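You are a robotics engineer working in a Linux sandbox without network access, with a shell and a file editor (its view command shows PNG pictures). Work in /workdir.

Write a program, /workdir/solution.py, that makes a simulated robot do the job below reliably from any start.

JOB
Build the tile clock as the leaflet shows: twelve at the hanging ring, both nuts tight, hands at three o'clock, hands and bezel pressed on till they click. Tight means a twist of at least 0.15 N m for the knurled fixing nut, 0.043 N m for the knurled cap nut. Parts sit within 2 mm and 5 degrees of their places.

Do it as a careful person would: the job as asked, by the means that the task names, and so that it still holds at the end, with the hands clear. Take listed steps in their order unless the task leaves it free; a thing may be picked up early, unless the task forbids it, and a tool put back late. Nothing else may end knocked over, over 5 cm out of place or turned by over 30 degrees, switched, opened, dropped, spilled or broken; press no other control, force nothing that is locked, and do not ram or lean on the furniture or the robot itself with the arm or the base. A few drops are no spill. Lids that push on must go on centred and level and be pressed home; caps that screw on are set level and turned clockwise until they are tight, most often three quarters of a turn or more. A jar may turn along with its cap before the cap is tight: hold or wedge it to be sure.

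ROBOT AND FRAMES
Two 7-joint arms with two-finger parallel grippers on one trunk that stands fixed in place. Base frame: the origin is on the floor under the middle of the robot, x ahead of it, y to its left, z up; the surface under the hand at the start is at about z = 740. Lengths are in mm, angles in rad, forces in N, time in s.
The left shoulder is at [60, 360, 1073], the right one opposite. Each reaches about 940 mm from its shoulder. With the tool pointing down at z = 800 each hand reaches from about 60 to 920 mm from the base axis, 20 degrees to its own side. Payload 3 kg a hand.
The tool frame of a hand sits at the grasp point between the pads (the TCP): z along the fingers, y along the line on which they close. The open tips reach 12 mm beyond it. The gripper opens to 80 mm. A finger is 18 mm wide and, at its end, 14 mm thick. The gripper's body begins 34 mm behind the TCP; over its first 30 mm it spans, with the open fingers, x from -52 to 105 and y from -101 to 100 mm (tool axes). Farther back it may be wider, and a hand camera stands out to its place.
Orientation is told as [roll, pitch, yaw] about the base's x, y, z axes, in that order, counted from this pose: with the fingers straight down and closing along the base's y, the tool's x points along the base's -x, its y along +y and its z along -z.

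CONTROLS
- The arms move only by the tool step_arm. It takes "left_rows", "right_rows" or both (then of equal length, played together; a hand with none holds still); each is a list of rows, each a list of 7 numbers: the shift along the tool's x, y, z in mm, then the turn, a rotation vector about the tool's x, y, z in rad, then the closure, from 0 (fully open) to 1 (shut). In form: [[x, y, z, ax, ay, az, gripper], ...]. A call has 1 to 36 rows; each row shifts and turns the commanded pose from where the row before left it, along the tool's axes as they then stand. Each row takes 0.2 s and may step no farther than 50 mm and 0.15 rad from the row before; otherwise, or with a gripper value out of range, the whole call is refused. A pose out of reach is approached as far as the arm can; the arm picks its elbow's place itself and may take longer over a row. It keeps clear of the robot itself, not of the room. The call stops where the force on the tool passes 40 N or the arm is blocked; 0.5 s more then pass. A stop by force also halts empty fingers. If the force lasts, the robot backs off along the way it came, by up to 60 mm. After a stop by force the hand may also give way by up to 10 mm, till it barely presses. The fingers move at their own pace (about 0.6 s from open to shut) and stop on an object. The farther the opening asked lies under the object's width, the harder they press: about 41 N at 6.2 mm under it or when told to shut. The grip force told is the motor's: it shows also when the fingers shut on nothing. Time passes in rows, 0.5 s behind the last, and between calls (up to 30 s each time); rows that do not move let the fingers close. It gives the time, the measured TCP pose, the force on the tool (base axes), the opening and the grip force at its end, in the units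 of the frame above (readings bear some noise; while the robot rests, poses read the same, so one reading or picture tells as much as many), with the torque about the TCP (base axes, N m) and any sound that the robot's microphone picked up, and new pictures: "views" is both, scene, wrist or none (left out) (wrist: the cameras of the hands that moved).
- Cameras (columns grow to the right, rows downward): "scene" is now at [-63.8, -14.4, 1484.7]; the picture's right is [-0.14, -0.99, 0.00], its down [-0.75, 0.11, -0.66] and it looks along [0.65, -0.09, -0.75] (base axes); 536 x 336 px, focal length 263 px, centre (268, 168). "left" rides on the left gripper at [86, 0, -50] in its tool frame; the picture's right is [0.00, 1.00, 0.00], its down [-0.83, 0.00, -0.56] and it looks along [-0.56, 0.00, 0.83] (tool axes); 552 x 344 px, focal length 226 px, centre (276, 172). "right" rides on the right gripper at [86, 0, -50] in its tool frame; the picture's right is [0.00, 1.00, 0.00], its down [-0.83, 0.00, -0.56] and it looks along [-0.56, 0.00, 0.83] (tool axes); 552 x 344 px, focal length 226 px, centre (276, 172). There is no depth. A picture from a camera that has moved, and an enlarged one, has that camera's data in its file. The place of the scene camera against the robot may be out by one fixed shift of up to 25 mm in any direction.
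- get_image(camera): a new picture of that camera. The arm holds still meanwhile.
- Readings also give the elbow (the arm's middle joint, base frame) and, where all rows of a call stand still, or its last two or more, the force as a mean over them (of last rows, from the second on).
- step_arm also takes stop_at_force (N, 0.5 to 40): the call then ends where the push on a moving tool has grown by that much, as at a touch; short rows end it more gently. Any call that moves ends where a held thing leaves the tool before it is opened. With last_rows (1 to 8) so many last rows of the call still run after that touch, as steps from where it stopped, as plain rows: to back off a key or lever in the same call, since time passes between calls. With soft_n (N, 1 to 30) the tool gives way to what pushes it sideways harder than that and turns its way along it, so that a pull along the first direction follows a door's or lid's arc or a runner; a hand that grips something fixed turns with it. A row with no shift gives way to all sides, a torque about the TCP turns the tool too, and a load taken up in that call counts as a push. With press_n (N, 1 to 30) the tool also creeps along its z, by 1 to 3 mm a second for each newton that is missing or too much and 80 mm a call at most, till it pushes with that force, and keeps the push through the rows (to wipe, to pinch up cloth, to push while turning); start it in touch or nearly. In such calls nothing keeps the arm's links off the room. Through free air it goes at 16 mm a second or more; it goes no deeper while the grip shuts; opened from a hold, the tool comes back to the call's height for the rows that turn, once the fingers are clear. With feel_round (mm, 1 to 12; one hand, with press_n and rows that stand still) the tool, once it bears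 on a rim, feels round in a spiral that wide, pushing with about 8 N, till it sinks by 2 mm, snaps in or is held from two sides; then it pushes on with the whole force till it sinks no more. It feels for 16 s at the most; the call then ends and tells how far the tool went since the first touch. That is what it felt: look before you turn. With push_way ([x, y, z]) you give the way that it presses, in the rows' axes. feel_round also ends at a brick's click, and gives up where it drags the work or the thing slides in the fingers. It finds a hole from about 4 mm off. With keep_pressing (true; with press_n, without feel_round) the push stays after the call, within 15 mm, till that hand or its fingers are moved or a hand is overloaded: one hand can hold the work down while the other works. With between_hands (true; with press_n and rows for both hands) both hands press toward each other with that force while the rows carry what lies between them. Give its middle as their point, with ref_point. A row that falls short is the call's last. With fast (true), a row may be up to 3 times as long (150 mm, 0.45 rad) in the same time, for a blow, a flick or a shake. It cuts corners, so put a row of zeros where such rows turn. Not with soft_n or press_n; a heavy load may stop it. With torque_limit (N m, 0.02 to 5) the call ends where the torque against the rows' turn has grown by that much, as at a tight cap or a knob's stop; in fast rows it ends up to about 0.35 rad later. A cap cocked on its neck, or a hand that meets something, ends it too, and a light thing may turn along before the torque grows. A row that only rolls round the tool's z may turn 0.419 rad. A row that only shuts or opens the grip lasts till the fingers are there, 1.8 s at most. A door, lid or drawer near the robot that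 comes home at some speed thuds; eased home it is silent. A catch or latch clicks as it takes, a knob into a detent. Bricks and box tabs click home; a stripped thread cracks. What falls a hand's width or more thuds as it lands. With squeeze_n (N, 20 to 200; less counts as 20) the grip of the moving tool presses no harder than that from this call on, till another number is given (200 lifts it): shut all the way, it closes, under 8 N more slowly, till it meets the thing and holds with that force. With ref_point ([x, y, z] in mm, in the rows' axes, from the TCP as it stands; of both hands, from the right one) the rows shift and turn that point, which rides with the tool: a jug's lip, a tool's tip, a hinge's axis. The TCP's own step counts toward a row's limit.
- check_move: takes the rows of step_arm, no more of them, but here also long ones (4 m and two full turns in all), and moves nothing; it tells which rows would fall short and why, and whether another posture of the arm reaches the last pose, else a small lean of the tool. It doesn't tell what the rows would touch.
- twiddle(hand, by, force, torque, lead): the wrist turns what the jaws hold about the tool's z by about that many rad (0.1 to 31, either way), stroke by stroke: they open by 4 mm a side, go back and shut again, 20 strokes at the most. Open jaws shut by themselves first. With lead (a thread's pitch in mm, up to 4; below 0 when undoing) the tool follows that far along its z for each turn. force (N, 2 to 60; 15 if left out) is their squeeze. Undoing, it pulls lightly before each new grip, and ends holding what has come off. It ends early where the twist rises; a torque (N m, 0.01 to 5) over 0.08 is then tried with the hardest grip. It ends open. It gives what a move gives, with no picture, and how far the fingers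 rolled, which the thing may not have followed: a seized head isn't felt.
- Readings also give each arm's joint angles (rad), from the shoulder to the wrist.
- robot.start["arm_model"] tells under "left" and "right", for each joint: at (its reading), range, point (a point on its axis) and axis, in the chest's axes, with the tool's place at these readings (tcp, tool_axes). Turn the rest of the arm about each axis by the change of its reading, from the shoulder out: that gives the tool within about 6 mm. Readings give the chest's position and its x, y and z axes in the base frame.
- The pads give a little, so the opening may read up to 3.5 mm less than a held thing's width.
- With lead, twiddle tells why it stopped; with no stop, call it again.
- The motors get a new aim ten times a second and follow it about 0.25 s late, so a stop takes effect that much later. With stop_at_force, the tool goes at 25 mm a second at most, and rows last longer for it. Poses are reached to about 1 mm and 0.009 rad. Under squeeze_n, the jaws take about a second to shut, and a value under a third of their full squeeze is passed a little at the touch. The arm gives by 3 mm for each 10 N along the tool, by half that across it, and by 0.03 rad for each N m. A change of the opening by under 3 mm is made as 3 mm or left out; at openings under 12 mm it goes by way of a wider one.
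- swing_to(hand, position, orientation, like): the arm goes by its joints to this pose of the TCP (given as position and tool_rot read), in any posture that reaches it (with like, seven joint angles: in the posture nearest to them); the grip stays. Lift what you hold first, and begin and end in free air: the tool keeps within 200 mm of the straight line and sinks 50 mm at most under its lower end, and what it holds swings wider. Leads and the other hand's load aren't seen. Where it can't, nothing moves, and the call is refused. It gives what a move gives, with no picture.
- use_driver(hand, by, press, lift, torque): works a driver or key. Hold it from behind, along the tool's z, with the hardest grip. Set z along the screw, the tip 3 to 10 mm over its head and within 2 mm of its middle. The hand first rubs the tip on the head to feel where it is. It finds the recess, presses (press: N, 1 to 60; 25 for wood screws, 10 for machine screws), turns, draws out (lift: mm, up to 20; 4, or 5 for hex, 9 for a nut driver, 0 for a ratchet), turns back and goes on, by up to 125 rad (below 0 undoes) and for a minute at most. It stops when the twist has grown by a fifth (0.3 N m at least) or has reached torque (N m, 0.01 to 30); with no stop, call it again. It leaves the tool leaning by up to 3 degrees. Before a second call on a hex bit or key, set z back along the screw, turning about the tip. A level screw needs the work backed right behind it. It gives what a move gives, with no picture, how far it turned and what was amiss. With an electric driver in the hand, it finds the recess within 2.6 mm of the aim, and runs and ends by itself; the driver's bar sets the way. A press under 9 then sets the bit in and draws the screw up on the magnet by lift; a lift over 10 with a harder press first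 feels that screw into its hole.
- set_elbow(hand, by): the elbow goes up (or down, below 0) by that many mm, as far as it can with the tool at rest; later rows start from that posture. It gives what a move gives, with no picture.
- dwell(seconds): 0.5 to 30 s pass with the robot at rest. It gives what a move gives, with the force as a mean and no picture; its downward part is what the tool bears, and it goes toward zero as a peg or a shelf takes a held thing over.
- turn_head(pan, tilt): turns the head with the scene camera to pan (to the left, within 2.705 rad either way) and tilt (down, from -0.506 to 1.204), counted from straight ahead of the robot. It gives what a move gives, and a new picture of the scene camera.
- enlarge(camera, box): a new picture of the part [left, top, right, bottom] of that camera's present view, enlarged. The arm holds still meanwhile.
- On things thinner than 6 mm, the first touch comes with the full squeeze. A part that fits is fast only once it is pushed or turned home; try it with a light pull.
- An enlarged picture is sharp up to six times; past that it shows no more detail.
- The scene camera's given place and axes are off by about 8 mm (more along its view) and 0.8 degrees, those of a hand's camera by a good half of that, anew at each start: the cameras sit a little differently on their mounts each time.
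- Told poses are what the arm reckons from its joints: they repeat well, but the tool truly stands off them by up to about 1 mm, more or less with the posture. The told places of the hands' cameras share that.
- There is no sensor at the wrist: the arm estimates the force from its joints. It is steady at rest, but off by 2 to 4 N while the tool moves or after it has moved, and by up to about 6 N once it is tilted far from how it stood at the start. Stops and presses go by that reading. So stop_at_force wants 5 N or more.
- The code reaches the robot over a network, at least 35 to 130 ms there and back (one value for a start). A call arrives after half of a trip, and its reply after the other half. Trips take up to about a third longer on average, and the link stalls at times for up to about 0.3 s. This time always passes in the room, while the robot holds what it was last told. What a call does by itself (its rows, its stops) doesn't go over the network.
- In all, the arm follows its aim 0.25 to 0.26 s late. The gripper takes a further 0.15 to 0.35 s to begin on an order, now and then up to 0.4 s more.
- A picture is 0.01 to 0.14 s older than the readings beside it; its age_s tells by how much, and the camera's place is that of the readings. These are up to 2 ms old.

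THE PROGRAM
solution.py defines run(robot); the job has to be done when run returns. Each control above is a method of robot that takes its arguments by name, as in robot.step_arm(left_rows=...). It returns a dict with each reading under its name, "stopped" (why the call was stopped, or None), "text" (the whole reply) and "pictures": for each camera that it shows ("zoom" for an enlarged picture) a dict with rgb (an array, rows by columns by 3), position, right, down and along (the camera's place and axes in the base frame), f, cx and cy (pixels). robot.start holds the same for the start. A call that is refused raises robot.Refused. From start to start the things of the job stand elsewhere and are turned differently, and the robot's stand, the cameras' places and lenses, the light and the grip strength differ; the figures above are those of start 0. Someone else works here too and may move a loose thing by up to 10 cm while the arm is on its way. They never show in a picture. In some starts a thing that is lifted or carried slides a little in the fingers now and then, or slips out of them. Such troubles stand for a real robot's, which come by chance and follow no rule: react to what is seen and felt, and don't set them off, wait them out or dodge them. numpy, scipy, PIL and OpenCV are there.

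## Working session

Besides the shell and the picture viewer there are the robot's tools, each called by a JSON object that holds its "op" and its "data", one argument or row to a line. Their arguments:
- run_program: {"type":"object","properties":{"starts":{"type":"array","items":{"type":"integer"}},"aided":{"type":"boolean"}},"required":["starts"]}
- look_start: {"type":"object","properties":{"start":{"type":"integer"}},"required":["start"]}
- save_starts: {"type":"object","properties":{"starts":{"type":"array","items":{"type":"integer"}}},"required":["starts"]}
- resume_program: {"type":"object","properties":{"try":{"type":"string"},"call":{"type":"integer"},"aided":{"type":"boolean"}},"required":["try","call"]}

Start 0 reads:
clock: 0.0
left_position: [532.2, 299.3, 1035.9]
left_tool_rot: [0.0, 0.0, 0.001]
left_contact_force: [0.0, 0.0, 0.0]
left_ft_torque: [0.0, 0.0, 0.0]
left_gripper_width: 80.0
left_grasp_force: 0.0
left_joint angles: [0.049, -0.171, 0.079, 2.36, 0.016, 0.953, 0.117]
left_elbow: [87.1, 352.0, 1398.0]
right_position: [519.8, -141.1, 982.9]
right_tool_rot: [0.0, 0.0, 0.0]
right_contact_force: [0.0, 0.0, 0.0]
right_ft_torque: [0.0, 0.0, 0.0]
right_gripper_width: 80.0
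right_grasp_force: 0.1
right_joint angles: [0.372, 0.0, 0.073, 2.314, 0.0, 0.827, 0.445]
right_elbow: [135.1, -324.1, 1389.0]
chest position: [0.1, 0.0, 1072.8]
chest axes: [[1.0, 0.0004, 0.0], [-0.0004, 1.0, 0.0], [0.0, 0.0, 1.0]]
head pan, tilt: [-0.143, 0.855]
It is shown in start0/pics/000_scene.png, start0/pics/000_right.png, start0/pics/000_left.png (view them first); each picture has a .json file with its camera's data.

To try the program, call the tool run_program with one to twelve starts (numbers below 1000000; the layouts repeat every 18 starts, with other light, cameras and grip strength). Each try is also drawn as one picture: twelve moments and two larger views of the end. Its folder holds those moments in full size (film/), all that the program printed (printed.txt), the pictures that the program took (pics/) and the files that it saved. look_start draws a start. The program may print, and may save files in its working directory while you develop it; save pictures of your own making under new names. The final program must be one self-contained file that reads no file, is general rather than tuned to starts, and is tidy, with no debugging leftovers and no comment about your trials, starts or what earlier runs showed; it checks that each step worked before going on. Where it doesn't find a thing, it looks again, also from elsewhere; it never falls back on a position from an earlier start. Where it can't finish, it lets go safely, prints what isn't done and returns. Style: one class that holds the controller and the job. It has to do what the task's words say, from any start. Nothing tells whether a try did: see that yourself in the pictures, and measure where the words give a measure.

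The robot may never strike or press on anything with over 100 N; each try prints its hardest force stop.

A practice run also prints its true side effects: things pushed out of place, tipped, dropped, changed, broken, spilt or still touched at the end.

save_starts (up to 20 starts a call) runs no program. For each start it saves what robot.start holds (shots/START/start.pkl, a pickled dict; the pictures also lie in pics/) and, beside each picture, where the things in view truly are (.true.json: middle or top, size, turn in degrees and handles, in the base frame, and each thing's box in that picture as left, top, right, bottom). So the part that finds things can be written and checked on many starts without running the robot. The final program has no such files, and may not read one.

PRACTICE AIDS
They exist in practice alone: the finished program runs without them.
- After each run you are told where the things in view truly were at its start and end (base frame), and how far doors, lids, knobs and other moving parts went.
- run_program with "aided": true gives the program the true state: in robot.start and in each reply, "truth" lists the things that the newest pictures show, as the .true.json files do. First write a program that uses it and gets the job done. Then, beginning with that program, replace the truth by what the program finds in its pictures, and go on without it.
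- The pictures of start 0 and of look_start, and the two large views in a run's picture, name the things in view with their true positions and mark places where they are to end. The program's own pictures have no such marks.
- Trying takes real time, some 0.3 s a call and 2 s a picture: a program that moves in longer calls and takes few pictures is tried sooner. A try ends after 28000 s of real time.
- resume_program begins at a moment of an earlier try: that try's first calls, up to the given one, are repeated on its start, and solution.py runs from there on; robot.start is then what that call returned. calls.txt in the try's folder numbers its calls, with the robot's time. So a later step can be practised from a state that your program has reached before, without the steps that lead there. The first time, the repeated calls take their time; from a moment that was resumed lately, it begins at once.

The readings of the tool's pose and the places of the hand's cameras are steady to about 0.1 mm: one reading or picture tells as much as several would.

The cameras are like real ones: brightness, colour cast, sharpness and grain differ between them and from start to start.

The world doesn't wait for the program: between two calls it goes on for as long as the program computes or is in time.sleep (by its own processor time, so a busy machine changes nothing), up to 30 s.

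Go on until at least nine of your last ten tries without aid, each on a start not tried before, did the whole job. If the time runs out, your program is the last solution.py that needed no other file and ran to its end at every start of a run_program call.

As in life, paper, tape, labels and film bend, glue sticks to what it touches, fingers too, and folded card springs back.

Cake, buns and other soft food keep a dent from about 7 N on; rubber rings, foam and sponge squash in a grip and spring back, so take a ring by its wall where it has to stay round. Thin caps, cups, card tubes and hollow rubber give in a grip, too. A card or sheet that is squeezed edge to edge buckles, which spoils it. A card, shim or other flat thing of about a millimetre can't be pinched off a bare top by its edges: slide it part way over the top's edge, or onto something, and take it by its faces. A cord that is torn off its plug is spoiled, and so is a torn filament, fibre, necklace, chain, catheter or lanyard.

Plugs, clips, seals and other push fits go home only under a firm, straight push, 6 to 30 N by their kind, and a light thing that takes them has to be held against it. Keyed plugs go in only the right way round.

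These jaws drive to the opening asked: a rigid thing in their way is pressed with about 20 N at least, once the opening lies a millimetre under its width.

```bash
cd /workdir; ls -laR . | head -100; nproc; free -g; python3 --version
```

```text
.:
total 16
drwxr-xr-x  4 agent agent 4096 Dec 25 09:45 .
drwxr-xr-x 22 root  root  4096 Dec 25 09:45 ..
drwxr-xr-x  2 agent agent 4096 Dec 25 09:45 pics
drwxr-xr-x  3 agent agent 4096 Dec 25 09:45 start0

./pics:
total 8
drwxr-xr-x 2 agent agent 4096 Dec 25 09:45 .
drwxr-xr-x 4 agent agent 4096 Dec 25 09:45 ..

./start0:
total 12
drwxr-xr-x 3 agent agent 4096 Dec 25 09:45 .
drwxr-xr-x 4 agent agent 4096 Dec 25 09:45 ..
drwxr-xr-x 2 agent agent 4096 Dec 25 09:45 pics

./start0/pics:
total 828
drwxr-xr-x 2 agent agent   4096 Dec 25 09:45 .
drwxr-xr-x 3 agent agent   4096 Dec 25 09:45 ..
-rw-r--r-- 1 agent agent    193 Jan  1  1970 000_left.json
-rw-r--r-- 1 agent agent 254696 Jan  1  1970 000_left.png
-rw-r--r-- 1 agent agent    194 Jan  1  1970 000_right.json
-rw-r--r-- 1 agent agent 268176 Jan  1  1970 000_right.png
-rw-r--r-- 1 agent agent    196 Jan  1  1970 000_scene.json
-rw-r--r-- 1 agent agent 297985 Jan  1  1970 000_scene.png
2
               total        used        free      shared  buff/cache   available
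Mem:               3           0           3           0           0           3
Swap:              0           0           0
Python 3.13.15
```

View /workdir/start0/pics/000_scene.png

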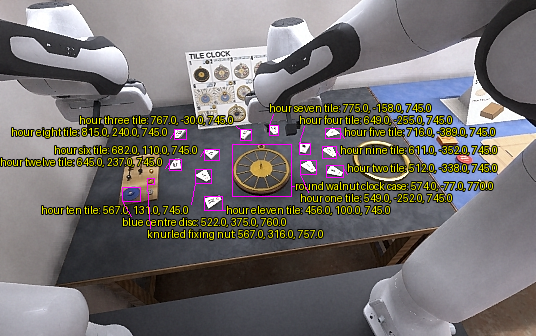

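View /workdir/start0/pics/000_right.png

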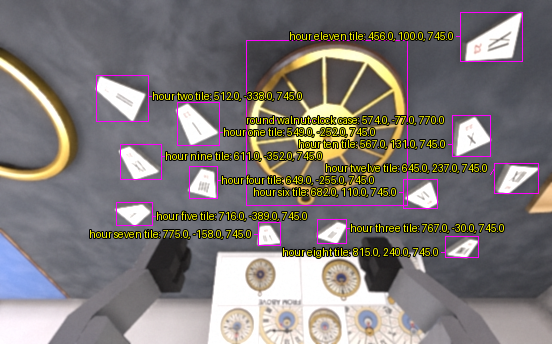

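View /workdir/start0/pics/000_left.png

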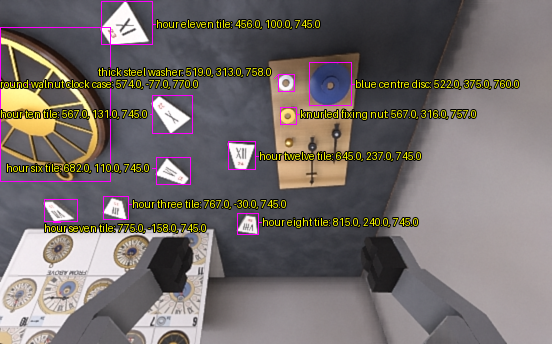

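{"op": "save_starts", "data": {
  "starts": [0,1,2,3,4,5,6,7,8,9,10,11,12,13,14,15,16,17]
}}

```text
shots/0: start.pkl, pics/000_scene.true.json, pics/000_right.true.json, pics/000_left.true.json
shots/1: start.pkl, pics/000_scene.true.json, pics/000_right.true.json, pics/000_left.true.json
shots/2: start.pkl, pics/000_scene.true.json, pics/000_right.true.json, pics/000_left.true.json
shots/3: start.pkl, pics/000_scene.true.json, pics/000_right.true.json, pics/000_left.true.json
shots/4: start.pkl, pics/000_scene.true.json, pics/000_right.true.json, pics/000_left.true.json
shots/5: start.pkl, pics/000_scene.true.json, pics/000_right.true.json, pics/000_left.true.json
shots/6: start.pkl, pics/000_scene.true.json, pics/000_right.true.json, pics/000_left.true.json
shots/7: start.pkl, pics/000_scene.true.json, pics/000_right.true.json, pics/000_left.true.json
shots/8: start.pkl, pics/000_scene.true.json, pics/000_right.true.json, pics/000_left.true.json
shots/9: start.pkl, pics/000_scene.true.json, pics/000_right.true.json, pics/000_left.true.json
shots/10: start.pkl, pics/000_scene.true.json, pics/000_right.true.json, pics/000_left.true.json
shots/11: start.pkl, pics/000_scene.true.json, pics/000_right.true.json, pics/000_left.true.json
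shots/12: start.pkl, pics/000_scene.true.json, pics/000_right.true.json, pics/000_left.true.json
shots/13: start.pkl, pics/000_scene.true.json, pics/000_right.true.json, pics/000_left.true.json
shots/14: start.pkl, pics/000_scene.true.json, pics/000_right.true.json, pics/000_left.true.json
shots/15: start.pkl, pics/000_scene.true.json, pics/000_right.true.json, pics/000_left.true.json
shots/16: start.pkl, pics/000_scene.true.json, pics/000_right.true.json, pics/000_left.true.json
shots/17: start.pkl, pics/000_scene.true.json, pics/000_right.true.json, pics/000_left.true.json
```

{"op": "look_start", "data": {
  "start": 1
}}

```text
clock: 0.0
left_position: [564.5, 263.1, 1055.7]
left_tool_rot: [0.0, 0.0, 0.002]
left_contact_force: [0.0, 0.0, 0.0]
left_ft_torque: [0.0, 0.0, 0.0]
left_gripper_width: 79.9
left_grasp_force: 0.1
left_joint angles: [0.12, -0.084, 0.068, 2.208, 0.007, 1.018, 0.187]
left_elbow: [113.8, 348.1, 1395.0]
right_position: [659.8, -221.5, 1069.5]
right_tool_rot: [0.002, -0.001, 0.001]
right_contact_force: [0.0, 0.0, 0.0]
right_ft_torque: [0.0, 0.0, 0.0]
right_gripper_width: 79.9
right_grasp_force: 0.1
right_joint angles: [0.15, 0.204, 0.082, 1.808, -0.017, 1.127, 0.237]
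right_elbow: [202.0, -332.0, 1366.1]
chest position: [-0.1, 0.0, 1073.1]
chest axes: [[1.0, 0.0004, 0.0], [-0.0004, 1.0, 0.0], [0.0, 0.0, 1.0]]
head pan, tilt: [-0.173, 0.846]
pictures: runs/002_start1/pics/000_scene.png, runs/002_start1/pics/000_right.png, runs/002_start1/pics/000_left.png
```

```bash
cd /workdir; cat start0/pics/*.json; pip list 2>/dev/null
```

```text
{"position": [447.0, 298.5, 1087.9], "right": [-0.0016, 1.0, 0.0008], "down": [0.8269, 0.0008, 0.5624], "along": [0.5624, 0.0016, -0.8269], "f": 225.5, "cx": 276.0, "cy": 172.0, "age_s": 0.019}{"position": [432.6, -140.7, 1031.9], "right": [-0.0013, 1.0, 0.0003], "down": [0.8264, 0.0009, 0.5631], "along": [0.5631, 0.0011, -0.8264], "f": 225.5, "cx": 276.0, "cy": 172.0, "age_s": 0.036}{"position": [-63.8, -14.4, 1484.7], "right": [-0.1421, -0.9899, 0.0], "down": [-0.747, 0.1072, -0.6561], "along": [0.6494, -0.0932, -0.7547], "f": 263.1, "cx": 268.0, "cy": 168.0, "age_s": 0.036}
```

```bash
cd /workdir; ls shots/0 shots/0/pics; for f in shots/0/pics/*.true.json; do echo $f; cat $f; echo; done; python3 -c "
import pickle
d=pickle.load(open('shots/0/start.pkl','rb'))
for k,v in d.items():
    if k=='pictures':
        for c,p in v.items(): print(c,{a:(b.shape if hasattr(b,'shape') else b) for a,b in p.items()})
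    else: print(k,repr(v))
import cv2,scipy,numpy;print(cv2.__version__,scipy.__version__,numpy.__version__)
"
```

```text
shots/0:
pics
start.pkl

shots/0/pics:
000_left.json
000_left.png
000_left.true.json
000_right.json
000_right.png
000_right.true.json
000_scene.json
000_scene.png
000_scene.true.json
shots/0/pics/000_left.true.json
{"time_s": 0.0, "things": [{"name": "round walnut clock case", "centre": [574.0, -77.0, 770.0], "size": [212.0, 244.0, 61.0], "yaw": -97.0, "tilt": 0, "foot_top_z": [740.0, 801.0], "box": [0, 27, 110, 181]}, {"name": "hour one tile", "centre": [549.0, -252.0, 745.0], "size": [45.0, 50.0, 10.0], "yaw": -66.0, "tilt": 0, "foot_top_z": [740.0, 750.0]}, {"name": "hour two tile", "centre": [512.0, -338.0, 745.0], "size": [45.0, 50.0, 10.0], "yaw": -39.0, "tilt": 0, "foot_top_z": [740.0, 750.0]}, {"name": "hour three tile", "centre": [767.0, -30.0, 745.0], "size": [45.0, 50.0, 10.0], "yaw": -116.0, "tilt": 0, "foot_top_z": [740.0, 750.0], "box": [103, 196, 128, 219]}, {"name": "hour four tile", "centre": [649.0, -255.0, 745.0], "size": [45.0, 50.0, 10.0], "yaw": -110.0, "tilt": 0, "foot_top_z": [740.0, 750.0]}, {"name": "hour five tile", "centre": [716.0, -389.0, 745.0], "size": [45.0, 50.0, 10.0], "yaw": -154.0, "tilt": 0, "foot_top_z": [740.0, 750.0]}, {"name": "hour six tile", "centre": [682.0, 110.0, 745.0], "size": [45.0, 50.0, 10.0], "yaw": 139.0, "tilt": 0, "foot_top_z": [740.0, 750.0], "box": [156, 157, 190, 184]}, {"name": "hour seven tile", "centre": [775.0, -158.0, 745.0], "size": [45.0, 50.0, 10.0], "yaw": -83.0, "tilt": 0, "foot_top_z": [740.0, 750.0], "box": [44, 199, 77, 221]}, {"name": "hour eight tile", "centre": [815.0, 240.0, 745.0], "size": [45.0, 50.0, 10.0], "yaw": -103.0, "tilt": 0, "foot_top_z": [740.0, 750.0], "box": [237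, 213, 258, 234]}, {"name": "hour nine tile", "centre": [611.0, -352.0, 745.0], "size": [45.0, 50.0, 10.0], "yaw": -71.0, "tilt": 0, "foot_top_z": [740.0, 750.0]}, {"name": "hour ten tile", "centre": [567.0, 131.0, 745.0], "size": [45.0, 50.0, 10.0], "yaw": -56.0, "tilt": 0, "foot_top_z": [740.0, 750.0], "box": [152, 95, 192, 133]}, {"name": "hour eleven tile", "centre": [456.0, 100.0, 745.0], "size": [45.0, 50.0, 10.0], "yaw": 19.0, "tilt": 0, "foot_top_z": [740.0, 750.0], "box": [101, 1, 152, 44]}, {"name": "hour twelve tile", "centre": [645.0, 237.0, 745.0], "size": [45.0, 50.0, 10.0], "yaw": 84.0, "tilt": 0, "foot_top_z": [740.0, 750.0], "box": [228, 141, 255, 169]}, {"name": "blue centre disc", "centre": [522.0, 375.0, 760.0], "size": [58.0, 58.0, 8.0], "yaw": -86.0, "tilt": 0, "foot_top_z": [756.0, 764.0], "box": [309, 62, 351, 105]}, {"name": "thick steel washer", "centre": [519.0, 313.0, 758.0], "size": [22.0, 22.0, 3.0], "yaw": -86.0, "tilt": 0, "foot_top_z": [757.0, 760.0], "box": [278, 74, 294, 91]}, {"name": "knurled fixing nut", "centre": [567.0, 316.0, 757.0], "size": [24.0, 24.0, 7.0], "yaw": -86.0, "tilt": 0, "foot_top_z": [754.0, 761.0], "box": [280, 107, 296, 124]}]}
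shots/0/pics/000_right.true.json
{"time_s": 0.0, "things": [{"name": "round walnut clock case", "centre": [574.0, -77.0, 770.0], "size": [212.0, 244.0, 61.0], "yaw": -97.0, "tilt": 0, "foot_top_z": [740.0, 801.0], "box": [246, 40, 407, 205]}, {"name": "hour one tile", "centre": [549.0, -252.0, 745.0], "size": [45.0, 50.0, 10.0], "yaw": -66.0, "tilt": 0, "foot_top_z": [740.0, 750.0], "box": [177, 102, 219, 145]}, {"name": "hour two tile", "centre": [512.0, -338.0, 745.0], "size": [45.0, 50.0, 10.0], "yaw": -39.0, "tilt": 0, "foot_top_z": [740.0, 750.0], "box": [96, 75, 148, 121]}, {"name": "hour three tile", "centre": [767.0, -30.0, 745.0], "size": [45.0, 50.0, 10.0], "yaw": -116.0, "tilt": 0, "foot_top_z": [740.0, 750.0], "box": [317, 219, 346, 243]}, {"name": "hour four tile", "centre": [649.0, -255.0, 745.0], "size": [45.0, 50.0, 10.0], "yaw": -110.0, "tilt": 0, "foot_top_z": [740.0, 750.0], "box": [189, 166, 217, 198]}, {"name": "hour five tile", "centre": [716.0, -389.0, 745.0], "size": [45.0, 50.0, 10.0], "yaw": -154.0, "tilt": 0, "foot_top_z": [740.0, 750.0], "box": [116, 202, 152, 225]}, {"name": "hour six tile", "centre": [682.0, 110.0, 745.0], "size": [45.0, 50.0, 10.0], "yaw": 139.0, "tilt": 0, "foot_top_z": [740.0, 750.0], "box": [403, 179, 437, 208]}, {"name": "hour seven tile", "centre": [775.0, -158.0, 745.0], "size": [45.0, 50.0, 10.0], "yaw": -83.0, "tilt": 0, "foot_top_z": [740.0, 750.0], "box": [258, 222, 280, 245]}, {"name": "hour eight tile", "centre": [815.0, 240.0, 745.0], "size": [45.0, 50.0, 10.0], "yaw": -103.0, "tilt": 0, "foot_top_z": [740.0, 750.0], "box": [445, 236, 478, 257]}, {"name": "hour nine tile", "centre": [611.0, -352.0, 745.0], "size": [45.0, 50.0, 10.0], "yaw": -71.0, "tilt": 0, "foot_top_z": [740.0, 750.0], "box": [120, 144, 161,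 179]}, {"name": "hour ten tile", "centre": [567.0, 131.0, 745.0], "size": [45.0, 50.0, 10.0], "yaw": -56.0, "tilt": 0, "foot_top_z": [740.0, 750.0], "box": [452, 115, 490, 156]}, {"name": "hour eleven tile", "centre": [456.0, 100.0, 745.0], "size": [45.0, 50.0, 10.0], "yaw": 19.0, "tilt": 0, "foot_top_z": [740.0, 750.0], "box": [460, 12, 522, 61]}, {"name": "hour twelve tile", "centre": [645.0, 237.0, 745.0], "size": [45.0, 50.0, 10.0], "yaw": 84.0, "tilt": 0, "foot_top_z": [740.0, 750.0], "box": [494, 163, 538, 193]}, {"name": "blue centre disc", "centre": [522.0, 375.0, 760.0], "size": [58.0, 58.0, 8.0], "yaw": -86.0, "tilt": 0, "foot_top_z": [756.0, 764.0]}, {"name": "thick steel washer", "centre": [519.0, 313.0, 758.0], "size": [22.0, 22.0, 3.0], "yaw": -86.0, "tilt": 0, "foot_top_z": [757.0, 760.0]}, {"name": "knurled fixing nut", "centre": [567.0, 316.0, 757.0], "size": [24.0, 24.0, 7.0], "yaw": -86.0, "tilt": 0, "foot_top_z": [754.0, 761.0]}]}
shots/0/pics/000_scene.true.json
{"time_s": 0.0, "things": [{"name": "round walnut clock case", "centre": [574.0, -77.0, 770.0], "size": [212.0, 244.0, 61.0], "yaw": -97.0, "tilt": 0, "foot_top_z": [740.0, 801.0], "box": [232, 144, 291, 196]}, {"name": "hour one tile", "centre": [549.0, -252.0, 745.0], "size": [45.0, 50.0, 10.0], "yaw": -66.0, "tilt": 0, "foot_top_z": [740.0, 750.0], "box": [300, 160, 316, 174]}, {"name": "hour two tile", "centre": [512.0, -338.0, 745.0], "size": [45.0, 50.0, 10.0], "yaw": -39.0, "tilt": 0, "foot_top_z": [740.0, 750.0], "box": [326, 165, 343, 177]}, {"name": "hour three tile", "centre": [767.0, -30.0, 745.0], "size": [45.0, 50.0, 10.0], "yaw": -116.0, "tilt": 0, "foot_top_z": [740.0, 750.0], "box": [240, 129, 251, 140]}, {"name": "hour four tile", "centre": [649.0, -255.0, 745.0], "size": [45.0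, 50.0, 10.0], "yaw": -110.0, "tilt": 0, "foot_top_z": [740.0, 750.0], "box": [299, 143, 310, 154]}, {"name": "hour five tile", "centre": [716.0, -389.0, 745.0], "size": [45.0, 50.0, 10.0], "yaw": -154.0, "tilt": 0, "foot_top_z": [740.0, 750.0], "box": [325, 128, 340, 138]}, {"name": "hour six tile", "centre": [682.0, 110.0, 745.0], "size": [45.0, 50.0, 10.0], "yaw": 139.0, "tilt": 0, "foot_top_z": [740.0, 750.0], "box": [204, 149, 219, 160]}, {"name": "hour seven tile", "centre": [775.0, -158.0, 745.0], "size": [45.0, 50.0, 10.0], "yaw": -83.0, "tilt": 0, "foot_top_z": [740.0, 750.0], "box": [269, 125, 278, 135]}, {"name": "hour eight tile", "centre": [815.0, 240.0, 745.0], "size": [45.0, 50.0, 10.0], "yaw": -103.0, "tilt": 0, "foot_top_z": [740.0, 750.0], "box": [174, 129, 186, 139]}, {"name": "hour nine tile", "centre": [611.0, -352.0, 745.0], "size": [45.0, 50.0, 10.0], "yaw": -71.0, "tilt": 0, "foot_top_z": [740.0, 750.0], "box": [322, 146, 336, 158]}, {"name": "hour ten tile", "centre": [567.0, 131.0, 745.0], "size": [45.0, 50.0, 10.0], "yaw": -56.0, "tilt": 0, "foot_top_z": [740.0, 750.0], "box": [195, 169, 211, 183]}, {"name": "hour eleven tile", "centre": [456.0, 100.0, 745.0], "size": [45.0, 50.0, 10.0], "yaw": 19.0, "tilt": 0, "foot_top_z": [740.0, 750.0], "box": [204, 196, 222, 210]}, {"name": "hour twelve tile", "centre": [645.0, 237.0, 745.0], "size": [45.0, 50.0, 10.0], "yaw": 84.0, "tilt": 0, "foot_top_z": [740.0, 750.0], "box": [169, 159, 181, 170]}, {"name": "blue centre disc", "centre": [522.0, 375.0, 760.0], "size": [58.0, 58.0, 8.0], "yaw": -86.0, "tilt": 0, "foot_top_z": [756.0, 764.0], "box": [122, 187, 140, 201]}, {"name": "thick steel washer", "centre": [519.0, 313.0, 758.0], "size": [22.0, 22.0, 3.0], "yaw": -86.0, "tilt": 0, "foot_top_z": [757.0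, 760.0]}, {"name": "knurled fixing nut", "centre": [567.0, 316.0, 757.0], "size": [24.0, 24.0, 7.0], "yaw": -86.0, "tilt": 0, "foot_top_z": [754.0, 761.0], "box": [147, 178, 154, 184]}]}
stopped None
text 'clock: 0.0\nleft_position: [532.2, 299.3, 1035.9]\nleft_tool_rot: [0.0, 0.0, 0.001]\nleft_contact_force: [0.0, 0.0, 0.0]\nleft_ft_torque: [0.0, 0.0, 0.0]\nleft_gripper_width: 80.0\nleft_grasp_force: 0.0\nleft_joint angles: [0.049, -0.171, 0.079, 2.36, 0.016, 0.953, 0.117]\nleft_elbow: [87.1, 352.0, 1398.0]\nright_position: [519.8, -141.1, 982.9]\nright_tool_rot: [0.0, 0.0, 0.0]\nright_contact_force: [0.0, 0.0, 0.0]\nright_ft_torque: [0.0, 0.0, 0.0]\nright_gripper_width: 80.0\nright_grasp_force: 0.1\nright_joint angles: [0.372, 0.0, 0.073, 2.314, 0.0, 0.827, 0.445]\nright_elbow: [135.1, -324.1, 1389.0]\nchest position: [0.1, 0.0, 1072.8]\nchest axes: [[1.0, 0.0004, 0.0], [-0.0004, 1.0, 0.0], [0.0, 0.0, 1.0]]\nhead pan, tilt: [-0.143, 0.855]'
clock 0.0
left_position [532.2, 299.3, 1035.9]
left_tool_rot [0.0, 0.0, 0.001]
left_contact_force [0.0, 0.0, 0.0]
left_ft_torque [0.0, 0.0, 0.0]
left_gripper_width 80.0
left_grasp_force 0.0
left_joint angles [0.049, -0.171, 0.079, 2.36, 0.016, 0.953, 0.117]
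left_elbow [87.1, 352.0, 1398.0]
right_position [519.8, -141.1, 982.9]
right_tool_rot [0.0, 0.0, 0.0]
right_contact_force [0.0, 0.0, 0.0]
right_ft_torque [0.0, 0.0, 0.0]
right_gripper_width 80.0
right_grasp_force 0.1
right_joint angles [0.372, 0.0, 0.073, 2.314, 0.0, 0.827, 0.445]
right_elbow [135.1, -324.1, 1389.0]
chest position [0.1, 0.0, 1072.8]
chest axes [[1.0, 0.0004, 0.0], [-0.0004, 1.0, 0.0], [0.0, 0.0, 1.0]]
head pan, tilt [-0.143, 0.855]
scene {'position': (3,), 'right': (3,), 'down': (3,), 'along': (3,), 'f': 263.1, 'cx': 268.0, 'cy': 168.0, 'age_s': 0.036, 'rgb': (336, 536, 3)}
right {'position': (3,), 'right': (3,), 'down': (3,), 'along': (3,), 'f': 225.5, 'cx': 276.0, 'cy': 172.0, 'age_s': 0.036, 'rgb': (344, 552, 3)}
left {'position': (3,), 'right': (3,), 'down': (3,), 'along': (3,), 'f': 225.5, 'cx': 276.0, 'cy': 172.0, 'age_s': 0.019, 'rgb': (344, 552, 3)}
arm_model {'left': {'at': [0.04835, -0.17052, 0.07802, 2.35934, 0.01623, 0.95295, 0.11624], 'range': [[-2.86234, 2.86234], [-1.72788, 1.72788], [-2.86234, 2.86234], [0.10472, 3.03687], [-2.86234, 2.86234], [-0.57596, 3.12414], [-3.64774, 2.07694]], 'point': [[60.0, 360.0, 0.0], [60.0, 360.0, 0.0], [6.4, 362.6, 311.4], [87.1, 352.3, 325.4], [445.2, 309.2, 169.9], [445.2, 309.2, 169.9], [532.6, 299.1, 62.9]], 'axis': [[0.0, 0.0, -1.0], [0.0484, 0.9988, 0.0], [0.1695, -0.0082, -0.9855], [0.1249, 0.9921, 0.0132], [-0.8093, 0.0942, 0.5798], [0.1156, 0.9933, 0.0], [0.0006, -0.0001, 1.0]], 'slides': [False, False, False, False, False, False, False], 'tcp': [532.5, 299.1, -37.1], 'tool_axes': [[-1.0, -0.0004, 0.0006], [-0.0004, 1.0, 0.0001], [-0.0006, 0.0001, -1.0]]}, 'right': {'at': [0.37176, 0.00017, 0.07261, 2.31413, -0.00052, 0.82676, 0.44436], 'range': [[-2.86234, 2.86234], [-1.72788, 1.72788], [-2.86234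, 2.86234], [0.10472, 3.03687], [-2.86234, 2.86234], [-0.57596, 3.12414], [-3.64774, 2.07694]], 'point': [[60.0, -360.0, 0.0], [60.0, -360.0, 0.0], [60.1, -360.0, 316.0], [134.6, -324.5, 316.0], [440.2, -179.0, 116.8], [440.2, -179.0, 116.8], [519.7, -141.2, 9.8]], 'axis': [[0.0, 0.0, 1.0], [-0.3632, 0.9317, 0.0], [0.0002, 0.0001, 1.0], [-0.4299, 0.9029, 0.0], [0.6646, 0.3164, -0.6769], [-0.4302, 0.9027, -0.0003], [0.0005, -0.0002, -1.0]], 'slides': [False, False, False, False, False, False, False], 'tcp': [519.7, -141.2, -90.2], 'tool_axes': [[-1.0, -0.0003, -0.0005], [-0.0003, 1.0, -0.0002], [0.0005, -0.0002, -1.0]]}}
4.12.0 1.16.1 2.3.5
```

View /workdir/runs/002_start1/pics/000_scene.png

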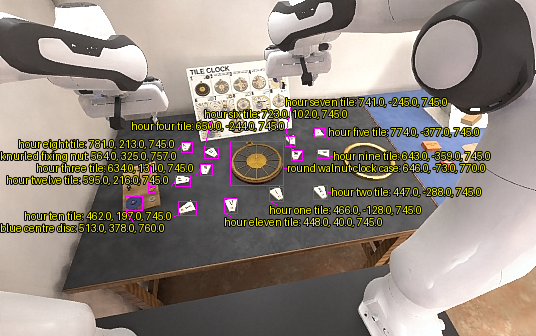

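```bash
cd /workdir; mkdir -p tmp; cat > tmp/mont.py <<'E'
import pickle, numpy as np, cv2, json
ims=[]
for s in range(18):
    d=pickle.load(open(f'shots/{s}/start.pkl','rb'))
    im=d['pictures']['scene']['rgb'].copy()
    cv2.putText(im,str(s),(5,20),0,0.7,(255,0,0),2)
    ims.append(im)
    th={}
    for c in('scene','left','right'):
        for t in json.load(open(f'shots/{s}/pics/000_{c}.true.json'))['things']: th[t['name']]=t
    print(s,d['left_position'],d['right_position'],d['head pan, tilt'],d['pictures']['scene']['f'],d['pictures']['left']['f'],d['pictures']['right']['f'])
    for n,t in th.items():
        if 'tile' not in n: print('   ',n,t['centre'],t['size'],t['yaw'],t['foot_top_z'])
    print('   ',[(t['centre'][0],t['centre'][1]) for n,t in th.items() if 'tile' in n])
for k in range(2):
    m=np.vstack([np.hstack(ims[k*9+i*3:k*9+i*3+3]) for i in range(3)])
    cv2.imwrite(f'tmp/mont{k}.png',m[:,:,::-1])
E
python3 tmp/mont.py
cat > solution.py <<'E'
import numpy as np
from PIL import Image
def run(robot):
    r=robot.step_arm(right_rows=[[0,-40,-15,0,0,0,0]]*6,left_rows=[[0,0,-10,0,0,0,0]]*6,views='both')
    print(r['text'])
    for box in ([180,40,290,135],[185,45,240,90],[230,45,285,90],[190,85,245,130],[230,85,285,130],[110,140,190,210],[220,135,305,205],[340,130,430,200]):
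        z=robot.enlarge(camera='scene',box=box)
        print(z['text'], {k:(v.shape if hasattr(v,'shape') and v.ndim>1 else v) for k,v in z['pictures']['zoom'].items()})
E
```

```text
0 [532.2, 299.3, 1035.9] [519.8, -141.1, 982.9] [-0.143, 0.855] 263.1 225.5 225.5
    round walnut clock case [574.0, -77.0, 770.0] [212.0, 244.0, 61.0] -97.0 [740.0, 801.0]
    blue centre disc [522.0, 375.0, 760.0] [58.0, 58.0, 8.0] -86.0 [756.0, 764.0]
    thick steel washer [519.0, 313.0, 758.0] [22.0, 22.0, 3.0] -86.0 [757.0, 760.0]
    knurled fixing nut [567.0, 316.0, 757.0] [24.0, 24.0, 7.0] -86.0 [754.0, 761.0]
    [(549.0, -252.0), (512.0, -338.0), (767.0, -30.0), (649.0, -255.0), (716.0, -389.0), (682.0, 110.0), (775.0, -158.0), (815.0, 240.0), (611.0, -352.0), (567.0, 131.0), (456.0, 100.0), (645.0, 237.0)]
1 [564.5, 263.1, 1055.7] [659.8, -221.5, 1069.5] [-0.173, 0.846] 246.7 225.5 225.5
    round walnut clock case [646.0, -73.0, 770.0] [212.0, 244.0, 61.0] -83.0 [740.0, 801.0]
    blue centre disc [513.0, 378.0, 760.0] [58.0, 58.0, 8.0] -79.0 [756.0, 764.0]
    thick steel washer [517.0, 315.0, 758.0] [22.0, 22.0, 3.0] -79.0 [757.0, 760.0]
    knurled fixing nut [564.0, 325.0, 757.0] [24.0, 24.0, 7.0] -79.0 [754.0, 761.0]
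    [(466.0, -128.0), (447.0, -288.0), (634.0, 131.0), (650.0, -244.0), (774.0, -377.0), (723.0, 102.0), (741.0, -245.0), (781.0, 213.0), (643.0, -359.0), (462.0, 197.0), (448.0, 40.0), (595.0, 216.0)]
2 [503.1, 365.1, 1063.8] [480.3, -67.4, 1012.5] [-0.023, 0.819] 242.1 225.5 225.5
    round walnut clock case [639.0, -22.0, 770.0] [212.0, 244.0, 61.0] -96.0 [740.0, 801.0]
    blue centre disc [738.0, 446.0, 760.0] [58.0, 58.0, 8.0] -111.0 [756.0, 764.0]
    thick steel washer [709.0, 390.0, 758.0] [22.0, 22.0, 3.0] -111.0 [757.0, 760.0]
    knurled fixing nut [754.0, 373.0, 757.0] [24.0, 24.0, 7.0] -111.0 [754.0, 761.0]
    [(593.0, -185.0), (494.0, -235.0), (697.0, 157.0), (684.0, -179.0), (867.0, -308.0), (803.0, 156.0), (720.0, -243.0), (779.0, 247.0), (757.0, -310.0), (627.0, 243.0), (519.0, 150.0), (703.0, 252.0)]
3 [573.6, 345.8, 1036.6] [638.2, -265.8, 1035.7] [0.106, 0.841] 230.8 225.5 225.5
    round walnut clock case [648.0, -83.0, 770.0] [212.0, 244.0, 61.0] -87.0 [740.0, 801.0]
    blue centre disc [520.0, 385.0, 760.0] [58.0, 58.0, 8.0] -87.0 [756.0, 764.0]
    thick steel washer [515.0, 323.0, 758.0] [22.0, 22.0, 3.0] -87.0 [757.0, 760.0]
    knurled fixing nut [563.0, 325.0, 757.0] [24.0, 24.0, 7.0] -87.0 [754.0, 761.0]
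    [(443.0, -149.0), (499.0, -248.0), (698.0, 100.0), (692.0, -241.0), (817.0, -341.0), (828.0, 98.0), (771.0, -257.0), (814.0, 206.0), (683.0, -320.0), (557.0, 200.0), (581.0, 100.0), (739.0, 172.0)]
4 [470.3, 234.3, 1017.2] [603.1, -157.5, 1020.0] [-0.002, 0.86] 263.0 225.5 225.5
    round walnut clock case [665.0, -48.0, 770.0] [212.0, 244.0, 61.0] -89.0 [740.0, 801.0]
    blue centre disc [595.0, 330.0, 760.0] [58.0, 58.0, 8.0] -92.0 [756.0, 764.0]
    thick steel washer [585.0, 268.0, 758.0] [22.0, 22.0, 3.0] -92.0 [757.0, 760.0]
    knurled fixing nut [633.0, 266.0, 757.0] [24.0, 24.0, 7.0] -92.0 [754.0, 761.0]
    [(475.0, -174.0), (397.0, -302.0), (622.0, 119.0), (621.0, -230.0), (734.0, -388.0), (695.0, 102.0), (735.0, -215.0), (747.0, 184.0), (640.0, -314.0), (507.0, 159.0), (418.0, 46.0), (647.0, 199.0)]
5 [507.6, 255.3, 995.6] [544.6, -127.9, 1056.4] [-0.18, 0.838] 218.4 225.5 225.5
    round walnut clock case [631.0, -77.0, 770.0] [212.0, 244.0, 61.0] -96.0 [740.0, 801.0]
    blue centre disc [682.0, 353.0, 760.0] [58.0, 58.0, 8.0] -84.0 [756.0, 764.0]
    thick steel washer [681.0, 291.0, 758.0] [22.0, 22.0, 3.0] -84.0 [757.0, 760.0]
    knurled fixing nut [729.0, 296.0, 757.0] [24.0, 24.0, 7.0] -84.0 [754.0, 761.0]
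    [(534.0, -247.0), (462.0, -325.0), (692.0, 88.0), (648.0, -253.0), (731.0, -339.0), (774.0, 109.0), (732.0, -247.0), (820.0, 196.0), (619.0, -336.0), (521.0, 235.0), (572.0, 94.0), (714.0, 185.0)]
6 [481.9, 260.1, 1023.9] [501.0, -195.4, 987.3] [-0.059, 0.864] 246.2 225.5 225.5
    round walnut clock case [602.0, -61.0, 770.0] [212.0, 244.0, 61.0] -93.0 [740.0, 801.0]
    blue centre disc [558.0, 371.0, 760.0] [58.0, 58.0, 8.0] -83.0 [756.0, 764.0]
    thick steel washer [557.0, 309.0, 758.0] [22.0, 22.0, 3.0] -83.0 [757.0, 760.0]
    knurled fixing nut [605.0, 314.0, 757.0] [24.0, 24.0, 7.0] -83.0 [754.0, 761.0]
    [(404.0, -183.0), (590.0, -357.0), (640.0, 123.0), (629.0, -245.0), (817.0, -306.0), (744.0, 153.0), (709.0, -264.0), (724.0, 232.0), (693.0, -338.0), (496.0, 237.0), (561.0, 112.0), (574.0, 216.0)]
7 [547.1, 252.5, 1073.9] [525.2, -98.9, 1028.6] [-0.148, 0.885] 200.0 225.5 225.5
    round walnut clock case [623.0, -71.0, 770.0] [212.0, 244.0, 61.0] -96.0 [740.0, 801.0]
    blue centre disc [488.0, 383.0, 760.0] [58.0, 58.0, 8.0] -95.0 [756.0, 764.0]
    thick steel washer [475.0, 322.0, 758.0] [22.0, 22.0, 3.0] -95.0 [757.0, 760.0]
    knurled fixing nut [523.0, 318.0, 757.0] [24.0, 24.0, 7.0] -95.0 [754.0, 761.0]
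    [(444.0, -199.0), (451.0, -332.0), (675.0, 101.0), (600.0, -237.0), (838.0, -285.0), (766.0, 106.0), (689.0, -245.0), (729.0, 218.0), (616.0, -356.0), (378.0, 75.0), (593.0, 104.0), (587.0, 223.0)]
8 [578.8, 307.0, 1090.0] [583.8, -212.2, 1003.7] [-0.019, 0.885] 275.3 225.5 225.5
    round walnut clock case [648.0, -59.0, 770.0] [212.0, 244.0, 61.0] -89.0 [740.0, 801.0]
    blue centre disc [602.0, 328.0, 760.0] [58.0, 58.0, 8.0] -74.0 [756.0, 764.0]
    thick steel washer [612.0, 266.0, 758.0] [22.0, 22.0, 3.0] -74.0 [757.0, 760.0]
    knurled fixing nut [658.0, 279.0, 757.0] [24.0, 24.0, 7.0] -74.0 [754.0, 761.0]
    [(444.0, -120.0), (540.0, -441.0), (644.0, 110.0), (633.0, -226.0), (852.0, -346.0), (738.0, 98.0), (719.0, -241.0), (742.0, 178.0), (646.0, -354.0), (365.0, 27.0), (466.0, -20.0), (667.0, 188.0)]
9 [523.8, 325.0, 1090.1] [484.1, -197.9, 1000.3] [-0.122, 0.836] 223.6 225.5 225.5
    round walnut clock case [746.0, -56.0, 770.0] [212.0, 244.0, 61.0] -92.0 [740.0, 801.0]
    blue centre disc [757.0, 355.0, 760.0] [58.0, 58.0, 8.0] -75.0 [756.0, 764.0]
    thick steel washer [766.0, 293.0, 758.0] [22.0, 22.0, 3.0] -75.0 [757.0, 760.0]
    knurled fixing nut [812.0, 306.0, 757.0] [24.0, 24.0, 7.0] -75.0 [754.0, 761.0]
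    [(563.0, -222.0), (575.0, -304.0), (747.0, 125.0), (755.0, -234.0), (851.0, -373.0), (826.0, 113.0), (861.0, -248.0), (827.0, 208.0), (739.0, -324.0), (544.0, 177.0), (510.0, 44.0), (676.0, 105.0)]
10 [549.1, 313.2, 1010.0] [501.3, -198.5, 1040.0] [0.016, 0.866] 272.7 225.5 225.5
    round walnut clock case [601.0, -78.0, 770.0] [212.0, 244.0, 61.0] -95.0 [740.0, 801.0]
    blue centre disc [622.0, 387.0, 760.0] [58.0, 58.0, 8.0] -100.0 [756.0, 764.0]
    thick steel washer [603.0, 327.0, 758.0] [22.0, 22.0, 3.0] -100.0 [757.0, 760.0]
    knurled fixing nut [650.0, 319.0, 757.0] [24.0, 24.0, 7.0] -100.0 [754.0, 761.0]
    [(486.0, -270.0), (540.0, -368.0), (595.0, 123.0), (584.0, -260.0), (731.0, -339.0), (731.0, 111.0), (694.0, -244.0), (746.0, 201.0), (616.0, -390.0), (504.0, 218.0), (410.0, 85.0), (635.0, 218.0)]
11 [471.1, 227.7, 994.9] [499.4, -208.8, 983.5] [-0.016, 0.819] 230.1 225.5 225.5
    round walnut clock case [581.0, -66.0, 770.0] [212.0, 244.0, 61.0] -87.0 [740.0, 801.0]
    blue centre disc [584.0, 329.0, 760.0] [58.0, 58.0, 8.0] -82.0 [756.0, 764.0]
    thick steel washer [584.0, 267.0, 758.0] [22.0, 22.0, 3.0] -82.0 [757.0, 760.0]
    knurled fixing nut [632.0, 273.0, 757.0] [24.0, 24.0, 7.0] -82.0 [754.0, 761.0]
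    [(553.0, -251.0), (435.0, -314.0), (644.0, 92.0), (646.0, -247.0), (721.0, -335.0), (743.0, 109.0), (736.0, -225.0), (837.0, 190.0), (606.0, -341.0), (560.0, 190.0), (537.0, 113.0), (654.0, 187.0)]
12 [534.3, 403.6, 1035.8] [624.9, -141.4, 1069.1] [-0.065, 0.791] 241.1 225.5 225.5
    round walnut clock case [707.0, -3.0, 770.0] [212.0, 244.0, 61.0] -88.0 [740.0, 801.0]
    blue centre disc [696.0, 442.0, 760.0] [58.0, 58.0, 8.0] -98.0 [756.0, 764.0]
    thick steel washer [680.0, 381.0, 758.0] [22.0, 22.0, 3.0] -98.0 [757.0, 760.0]
    knurled fixing nut [728.0, 375.0, 757.0] [24.0, 24.0, 7.0] -98.0 [754.0, 761.0]
    [(600.0, -164.0), (519.0, -229.0), (705.0, 199.0), (701.0, -180.0), (878.0, -314.0), (777.0, 153.0), (820.0, -185.0), (872.0, 253.0), (703.0, -266.0), (613.0, 165.0), (523.0, 151.0), (654.0, 272.0)]
13 [554.4, 271.7, 994.5] [670.6, -152.0, 1054.4] [-0.072, 0.874] 213.6 225.5 225.5
    round walnut clock case [590.0, -71.0, 770.0] [212.0, 244.0, 61.0] -83.0 [740.0, 801.0]
    blue centre disc [625.0, 394.0, 760.0] [58.0, 58.0, 8.0] -98.0 [756.0, 764.0]
    thick steel washer [608.0, 334.0, 758.0] [22.0, 22.0, 3.0] -98.0 [757.0, 760.0]
    knurled fixing nut [656.0, 327.0, 757.0] [24.0, 24.0, 7.0] -98.0 [754.0, 761.0]
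    [(509.0, -277.0), (533.0, -342.0), (648.0, 139.0), (638.0, -240.0), (725.0, -337.0), (762.0, 121.0), (731.0, -248.0), (840.0, 185.0), (633.0, -333.0), (397.0, 148.0), (497.0, 113.0), (588.0, 233.0)]
14 [446.5, 288.8, 983.0] [502.2, -138.1, 1062.5] [-0.208, 0.873] 239.8 225.5 225.5
    round walnut clock case [624.0, -58.0, 770.0] [212.0, 244.0, 61.0] -86.0 [740.0, 801.0]
    blue centre disc [636.0, 368.0, 760.0] [58.0, 58.0, 8.0] -103.0 [756.0, 764.0]
    thick steel washer [614.0, 310.0, 758.0] [22.0, 22.0, 3.0] -103.0 [757.0, 760.0]
    knurled fixing nut [661.0, 299.0, 757.0] [24.0, 24.0, 7.0] -103.0 [754.0, 761.0]
    [(568.0, -225.0), (481.0, -274.0), (632.0, 122.0), (650.0, -228.0), (728.0, -309.0), (771.0, 109.0), (752.0, -231.0), (727.0, 192.0), (643.0, -342.0), (424.0, 239.0), (465.0, 112.0), (604.0, 189.0)]
15 [565.2, 371.7, 994.9] [678.4, -144.7, 1055.5] [-0.131, 0.838] 242.3 225.5 225.5
    round walnut clock case [664.0, -76.0, 770.0] [212.0, 244.0, 61.0] -86.0 [740.0, 801.0]
    blue centre disc [495.0, 366.0, 760.0] [58.0, 58.0, 8.0] -77.0 [756.0, 764.0]
    thick steel washer [501.0, 304.0, 758.0] [22.0, 22.0, 3.0] -77.0 [757.0, 760.0]
    knurled fixing nut [548.0, 315.0, 757.0] [24.0, 24.0, 7.0] -77.0 [754.0, 761.0]
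    [(419.0, -197.0), (455.0, -353.0), (649.0, 100.0), (569.0, -254.0), (698.0, -311.0), (752.0, 131.0), (706.0, -237.0), (753.0, 241.0), (589.0, -362.0), (453.0, 219.0), (452.0, 76.0), (668.0, 199.0)]
16 [597.7, 295.9, 1072.8] [552.5, -103.9, 1080.9] [0.012, 0.853] 214.9 225.5 225.5
    round walnut clock case [649.0, -64.0, 770.0] [212.0, 244.0, 61.0] -84.0 [740.0, 801.0]
    blue centre disc [503.0, 365.0, 760.0] [58.0, 58.0, 8.0] -71.0 [756.0, 764.0]
    thick steel washer [515.0, 304.0, 758.0] [22.0, 22.0, 3.0] -71.0 [757.0, 760.0]
    knurled fixing nut [561.0, 319.0, 757.0] [24.0, 24.0, 7.0] -71.0 [754.0, 761.0]
    [(519.0, -230.0), (439.0, -400.0), (603.0, 104.0), (635.0, -235.0), (840.0, -306.0), (707.0, 98.0), (751.0, -234.0), (684.0, 224.0), (730.0, -338.0), (467.0, 174.0), (424.0, 35.0), (592.0, 218.0)]
17 [594.1, 235.8, 1037.4] [648.4, -242.4, 1073.5] [-0.056, 0.799] 254.3 225.5 225.5
    round walnut clock case [785.0, -92.0, 770.0] [212.0, 244.0, 61.0] -88.0 [740.0, 801.0]
    blue centre disc [714.0, 362.0, 760.0] [58.0, 58.0, 8.0] -85.0 [756.0, 764.0]
    thick steel washer [711.0, 300.0, 758.0] [22.0, 22.0, 3.0] -85.0 [757.0, 760.0]
    knurled fixing nut [759.0, 304.0, 757.0] [24.0, 24.0, 7.0] -85.0 [754.0, 761.0]
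    [(627.0, -259.0), (603.0, -359.0), (755.0, 106.0), (744.0, -257.0), (897.0, -362.0), (849.0, 119.0), (829.0, -280.0), (843.0, 200.0), (712.0, -362.0), (536.0, 209.0), (581.0, 9.0), (729.0, 179.0)]
```

{"op": "run_program", "data": {
  "starts": [0],
  "aided": true
}}

```text
start 0: the program ran to its end; ended at 3 s after 9 calls; force stops 0; side effects: none; picture: runs/003_start0/film.png
truly, at the start (base frame, mm): round walnut clock case middle [574.0, -77.0, 770.0], turned -97.0 degrees; hour one tile middle [549.0, -252.0, 745.0], turned -66.0 degrees; hour two tile middle [512.0, -338.0, 745.0], turned -39.0 degrees; hour three tile middle [767.0, -30.0, 745.0], turned -116.0 degrees; hour four tile middle [649.0, -255.0, 745.0], turned -110.0 degrees; hour five tile middle [716.0, -389.0, 745.0], turned -154.0 degrees; hour six tile middle [682.0, 110.0, 745.0], turned 139.0 degrees; hour seven tile middle [775.0, -158.0, 745.0], turned -83.0 degrees; hour eight tile middle [815.0, 240.0, 745.0], turned -103.0 degrees; hour nine tile middle [611.0, -352.0, 745.0], turned -71.0 degrees; hour ten tile middle [567.0, 131.0, 745.0], turned -56.0 degrees; hour eleven tile middle [456.0, 100.0, 745.0], turned 19.0 degrees; hour twelve tile middle [645.0, 237.0, 745.0], turned 84.0 degrees; blue centre disc middle [522.0, 375.0, 760.0], turned -86.0 degrees; thick steel washer middle [519.0, 313.0, 758.0], turned -86.0 degrees; knurled fixing nut middle [567.0, 316.0, 757.0], turned -86.0 degrees
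truly, at the end (base frame, mm): round walnut clock case middle [574.0, -77.0, 770.0], turned -97.0 degrees; hour one tile middle [549.0, -252.0, 745.0], turned -66.0 degrees; hour two tile middle [512.0, -338.0, 745.0], turned -39.0 degrees; hour three tile middle [767.0, -30.0, 745.0], turned -116.0 degrees; hour four tile middle [649.0, -255.0, 745.0], turned -110.0 degrees; hour five tile middle [716.0, -389.0, 745.0], turned -154.0 degrees; hour six tile middle [682.0, 110.0, 745.0], turned 139.0 degrees; hour seven tile middle [775.0, -158.0, 745.0], turned -83.0 degrees; hour eight tile middle [815.0, 240.0, 745.0], turned -103.0 degrees; hour nine tile middle [611.0, -352.0, 745.0], turned -71.0 degrees; hour ten tile middle [567.0, 131.0, 745.0], turned -56.0 degrees; hour eleven tile middle [456.0, 100.0, 745.0], turned 19.0 degrees; hour twelve tile middle [645.0, 237.0, 745.0], turned 84.0 degrees; blue centre disc middle [522.0, 375.0, 760.0], turned -86.0 degrees; thick steel washer middle [519.0, 313.0, 758.0], turned -86.0 degrees; knurled fixing nut middle [567.0, 316.0, 757.0], turned -86.0 degrees
[0.0001, 1.0, 0.0001], [0.0, -0.0001, 1.0]]
head pan, tilt: [-0.143, 0.855]
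3.54 times; it has an f, cx and cy of its own {'position': array([ -63.9,  -14.3, 1484.7]), 'right': array([-0.1426, -0.9898,  0.    ]), 'down': array([-0.747 ,  0.1076, -0.6561]), 'along': array([ 0.6494, -0.0936, -0.7547]), 'f': 930.5, 'cx': 384.7, 'cy': 452.7, 'age_s': 0.029, 'rgb': (336, 536, 3)}
7.47 times; it has an f, cx and cy of its own {'position': array([ -63.7,  -14.3, 1484.7]), 'right': array([-0.1426, -0.9898,  0.    ]), 'down': array([-0.7471,  0.1076, -0.656 ]), 'along': array([ 0.6493, -0.0936, -0.7548]), 'f': 1964.4, 'cx': 682.4, 'cy': 918.4, 'age_s': 0.019, 'rgb': (336, 536, 3)}
7.47 times; it has an f, cx and cy of its own {'position': array([ -63.8,  -14.5, 1484.7]), 'right': array([-0.1426, -0.9898,  0.    ]), 'down': array([-0.747 ,  0.1076, -0.656 ]), 'along': array([ 0.6493, -0.0935, -0.7547]), 'f': 1964.4, 'cx': 346.4, 'cy': 918.4, 'age_s': 0.022, 'rgb': (336, 536, 3)}
7.47 times; it has an f, cx and cy of its own {'position': array([ -63.9,  -14.4, 1484.7]), 'right': array([-0.1425, -0.9898,  0.    ]), 'down': array([-0.747 ,  0.1076, -0.6561]), 'along': array([ 0.6494, -0.0935, -0.7547]), 'f': 1964.4, 'cx': 645.1, 'cy': 619.7, 'age_s': 0.045, 'rgb': (336, 536, 3)}
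7.47 times; it has an f, cx and cy of its own {'position': array([ -63.9,  -14.3, 1484.7]), 'right': array([-0.1425, -0.9898,  0.    ]), 'down': array([-0.747 ,  0.1075, -0.6561]), 'along': array([ 0.6494, -0.0935, -0.7547]), 'f': 1964.4, 'cx': 346.4, 'cy': 619.7, 'age_s': 0.025, 'rgb': (336, 536, 3)}
4.80 times; it has an f, cx and cy of its own {'position': array([ -63.8,  -14.4, 1484.7]), 'right': array([-0.1425, -0.9898,  0.    ]), 'down': array([-0.747 ,  0.1075, -0.656 ]), 'along': array([ 0.6493, -0.0935, -0.7547]), 'f': 1262.8, 'cx': 834.4, 'cy': 134.4, 'age_s': 0.028, 'rgb': (336, 536, 3)}
4.80 times; it has an f, cx and cy of its own {'position': array([ -63.8,  -14.4, 1484.7]), 'right': array([-0.1425, -0.9898,  0.    ]), 'down': array([-0.747 ,  0.1076, -0.6561]), 'along': array([ 0.6494, -0.0935, -0.7547]), 'f': 1262.8, 'cx': 294.4, 'cy': 158.4, 'age_s': 0.041, 'rgb': (336, 536, 3)}
4.80 times; it has an f, cx and cy of its own {'position': array([ -63.9,  -14.4, 1484.7]), 'right': array([-0.1425, -0.9898,  0.    ]), 'down': array([-0.747 ,  0.1075, -0.6561]), 'along': array([ 0.6494, -0.0935, -0.7547]), 'f': 1262.8, 'cx': -293.6, 'cy': 182.4, 'age_s': 0.021, 'rgb': (336, 536, 3)}
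```

```bash
cd /workdir; ls -R runs/003_start0; cat runs/003_start0/calls.txt; cat > tmp/tile.py <<'E'
import sys,cv2,numpy as np
# tile.py out ncols scale files...
out,n,sc=sys.argv[1],int(sys.argv[2]),float(sys.argv[3])
ims=[cv2.imread(f) for f in sys.argv[4:]]
h=max(i.shape[0] for i in ims);w=max(i.shape[1] for i in ims)
o=[]
for f,i in zip(sys.argv[4:],ims):
    b=np.zeros((h,w,3),np.uint8);b[:i.shape[0],:i.shape[1]]=i
    b=cv2.resize(b,None,fx=sc,fy=sc,interpolation=cv2.INTER_CUBIC if sc>1 else cv2.INTER_AREA)
    cv2.putText(b,f.split('/')[-1][:-4],(3,12),0,0.4,(0,255,0),1)
    o.append(b)
while len(o)%n:o.append(o[0]*0)
cv2.imwrite(out,np.vstack([np.hstack(o[i:i+n]) for i in range(0,len(o),n)]))
E
python3 tmp/tile.py tmp/a.png 2 1.5 $(ls runs/003_start0/pics/*zoom*.png | sed -n 2,5p);python3 tmp/tile.py tmp/b.png 2 1.5 $(ls runs/003_start0/pics/*zoom*.png | sed -n '1p;6,8p')
```

```text
runs/003_start0:
calls.txt
film
film.png
pics
printed.txt
solution.py

runs/003_start0/film:
00_0s.png
01_0s.png
02_0s.png
03_2s.png
04_2s.png
05_2s.png
06_2s.png
07_2s.png
08_2s.png
09_3s.png
10_3s.png
11_3s.png

runs/003_start0/pics:
000_left.json
000_left.png
000_right.json
000_right.png
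000_scene.json
000_scene.png
001_left.json
001_left.png
001_right.json
001_right.png
001_scene.json
001_scene.png
002_zoom.json
002_zoom.png
003_zoom.json
003_zoom.png
004_zoom.json
004_zoom.png
005_zoom.json
005_zoom.png
006_zoom.json
006_zoom.png
007_zoom.json
007_zoom.png
008_zoom.json
008_zoom.png
009_zoom.json
009_zoom.png
1 1.9 s step_arm
2 2.0 s enlarge
3 2.1 s enlarge
4 2.2 s enlarge
5 2.2 s enlarge
6 2.3 s enlarge
7 2.4 s enlarge
8 2.5 s enlarge
9 2.6 s enlarge
```

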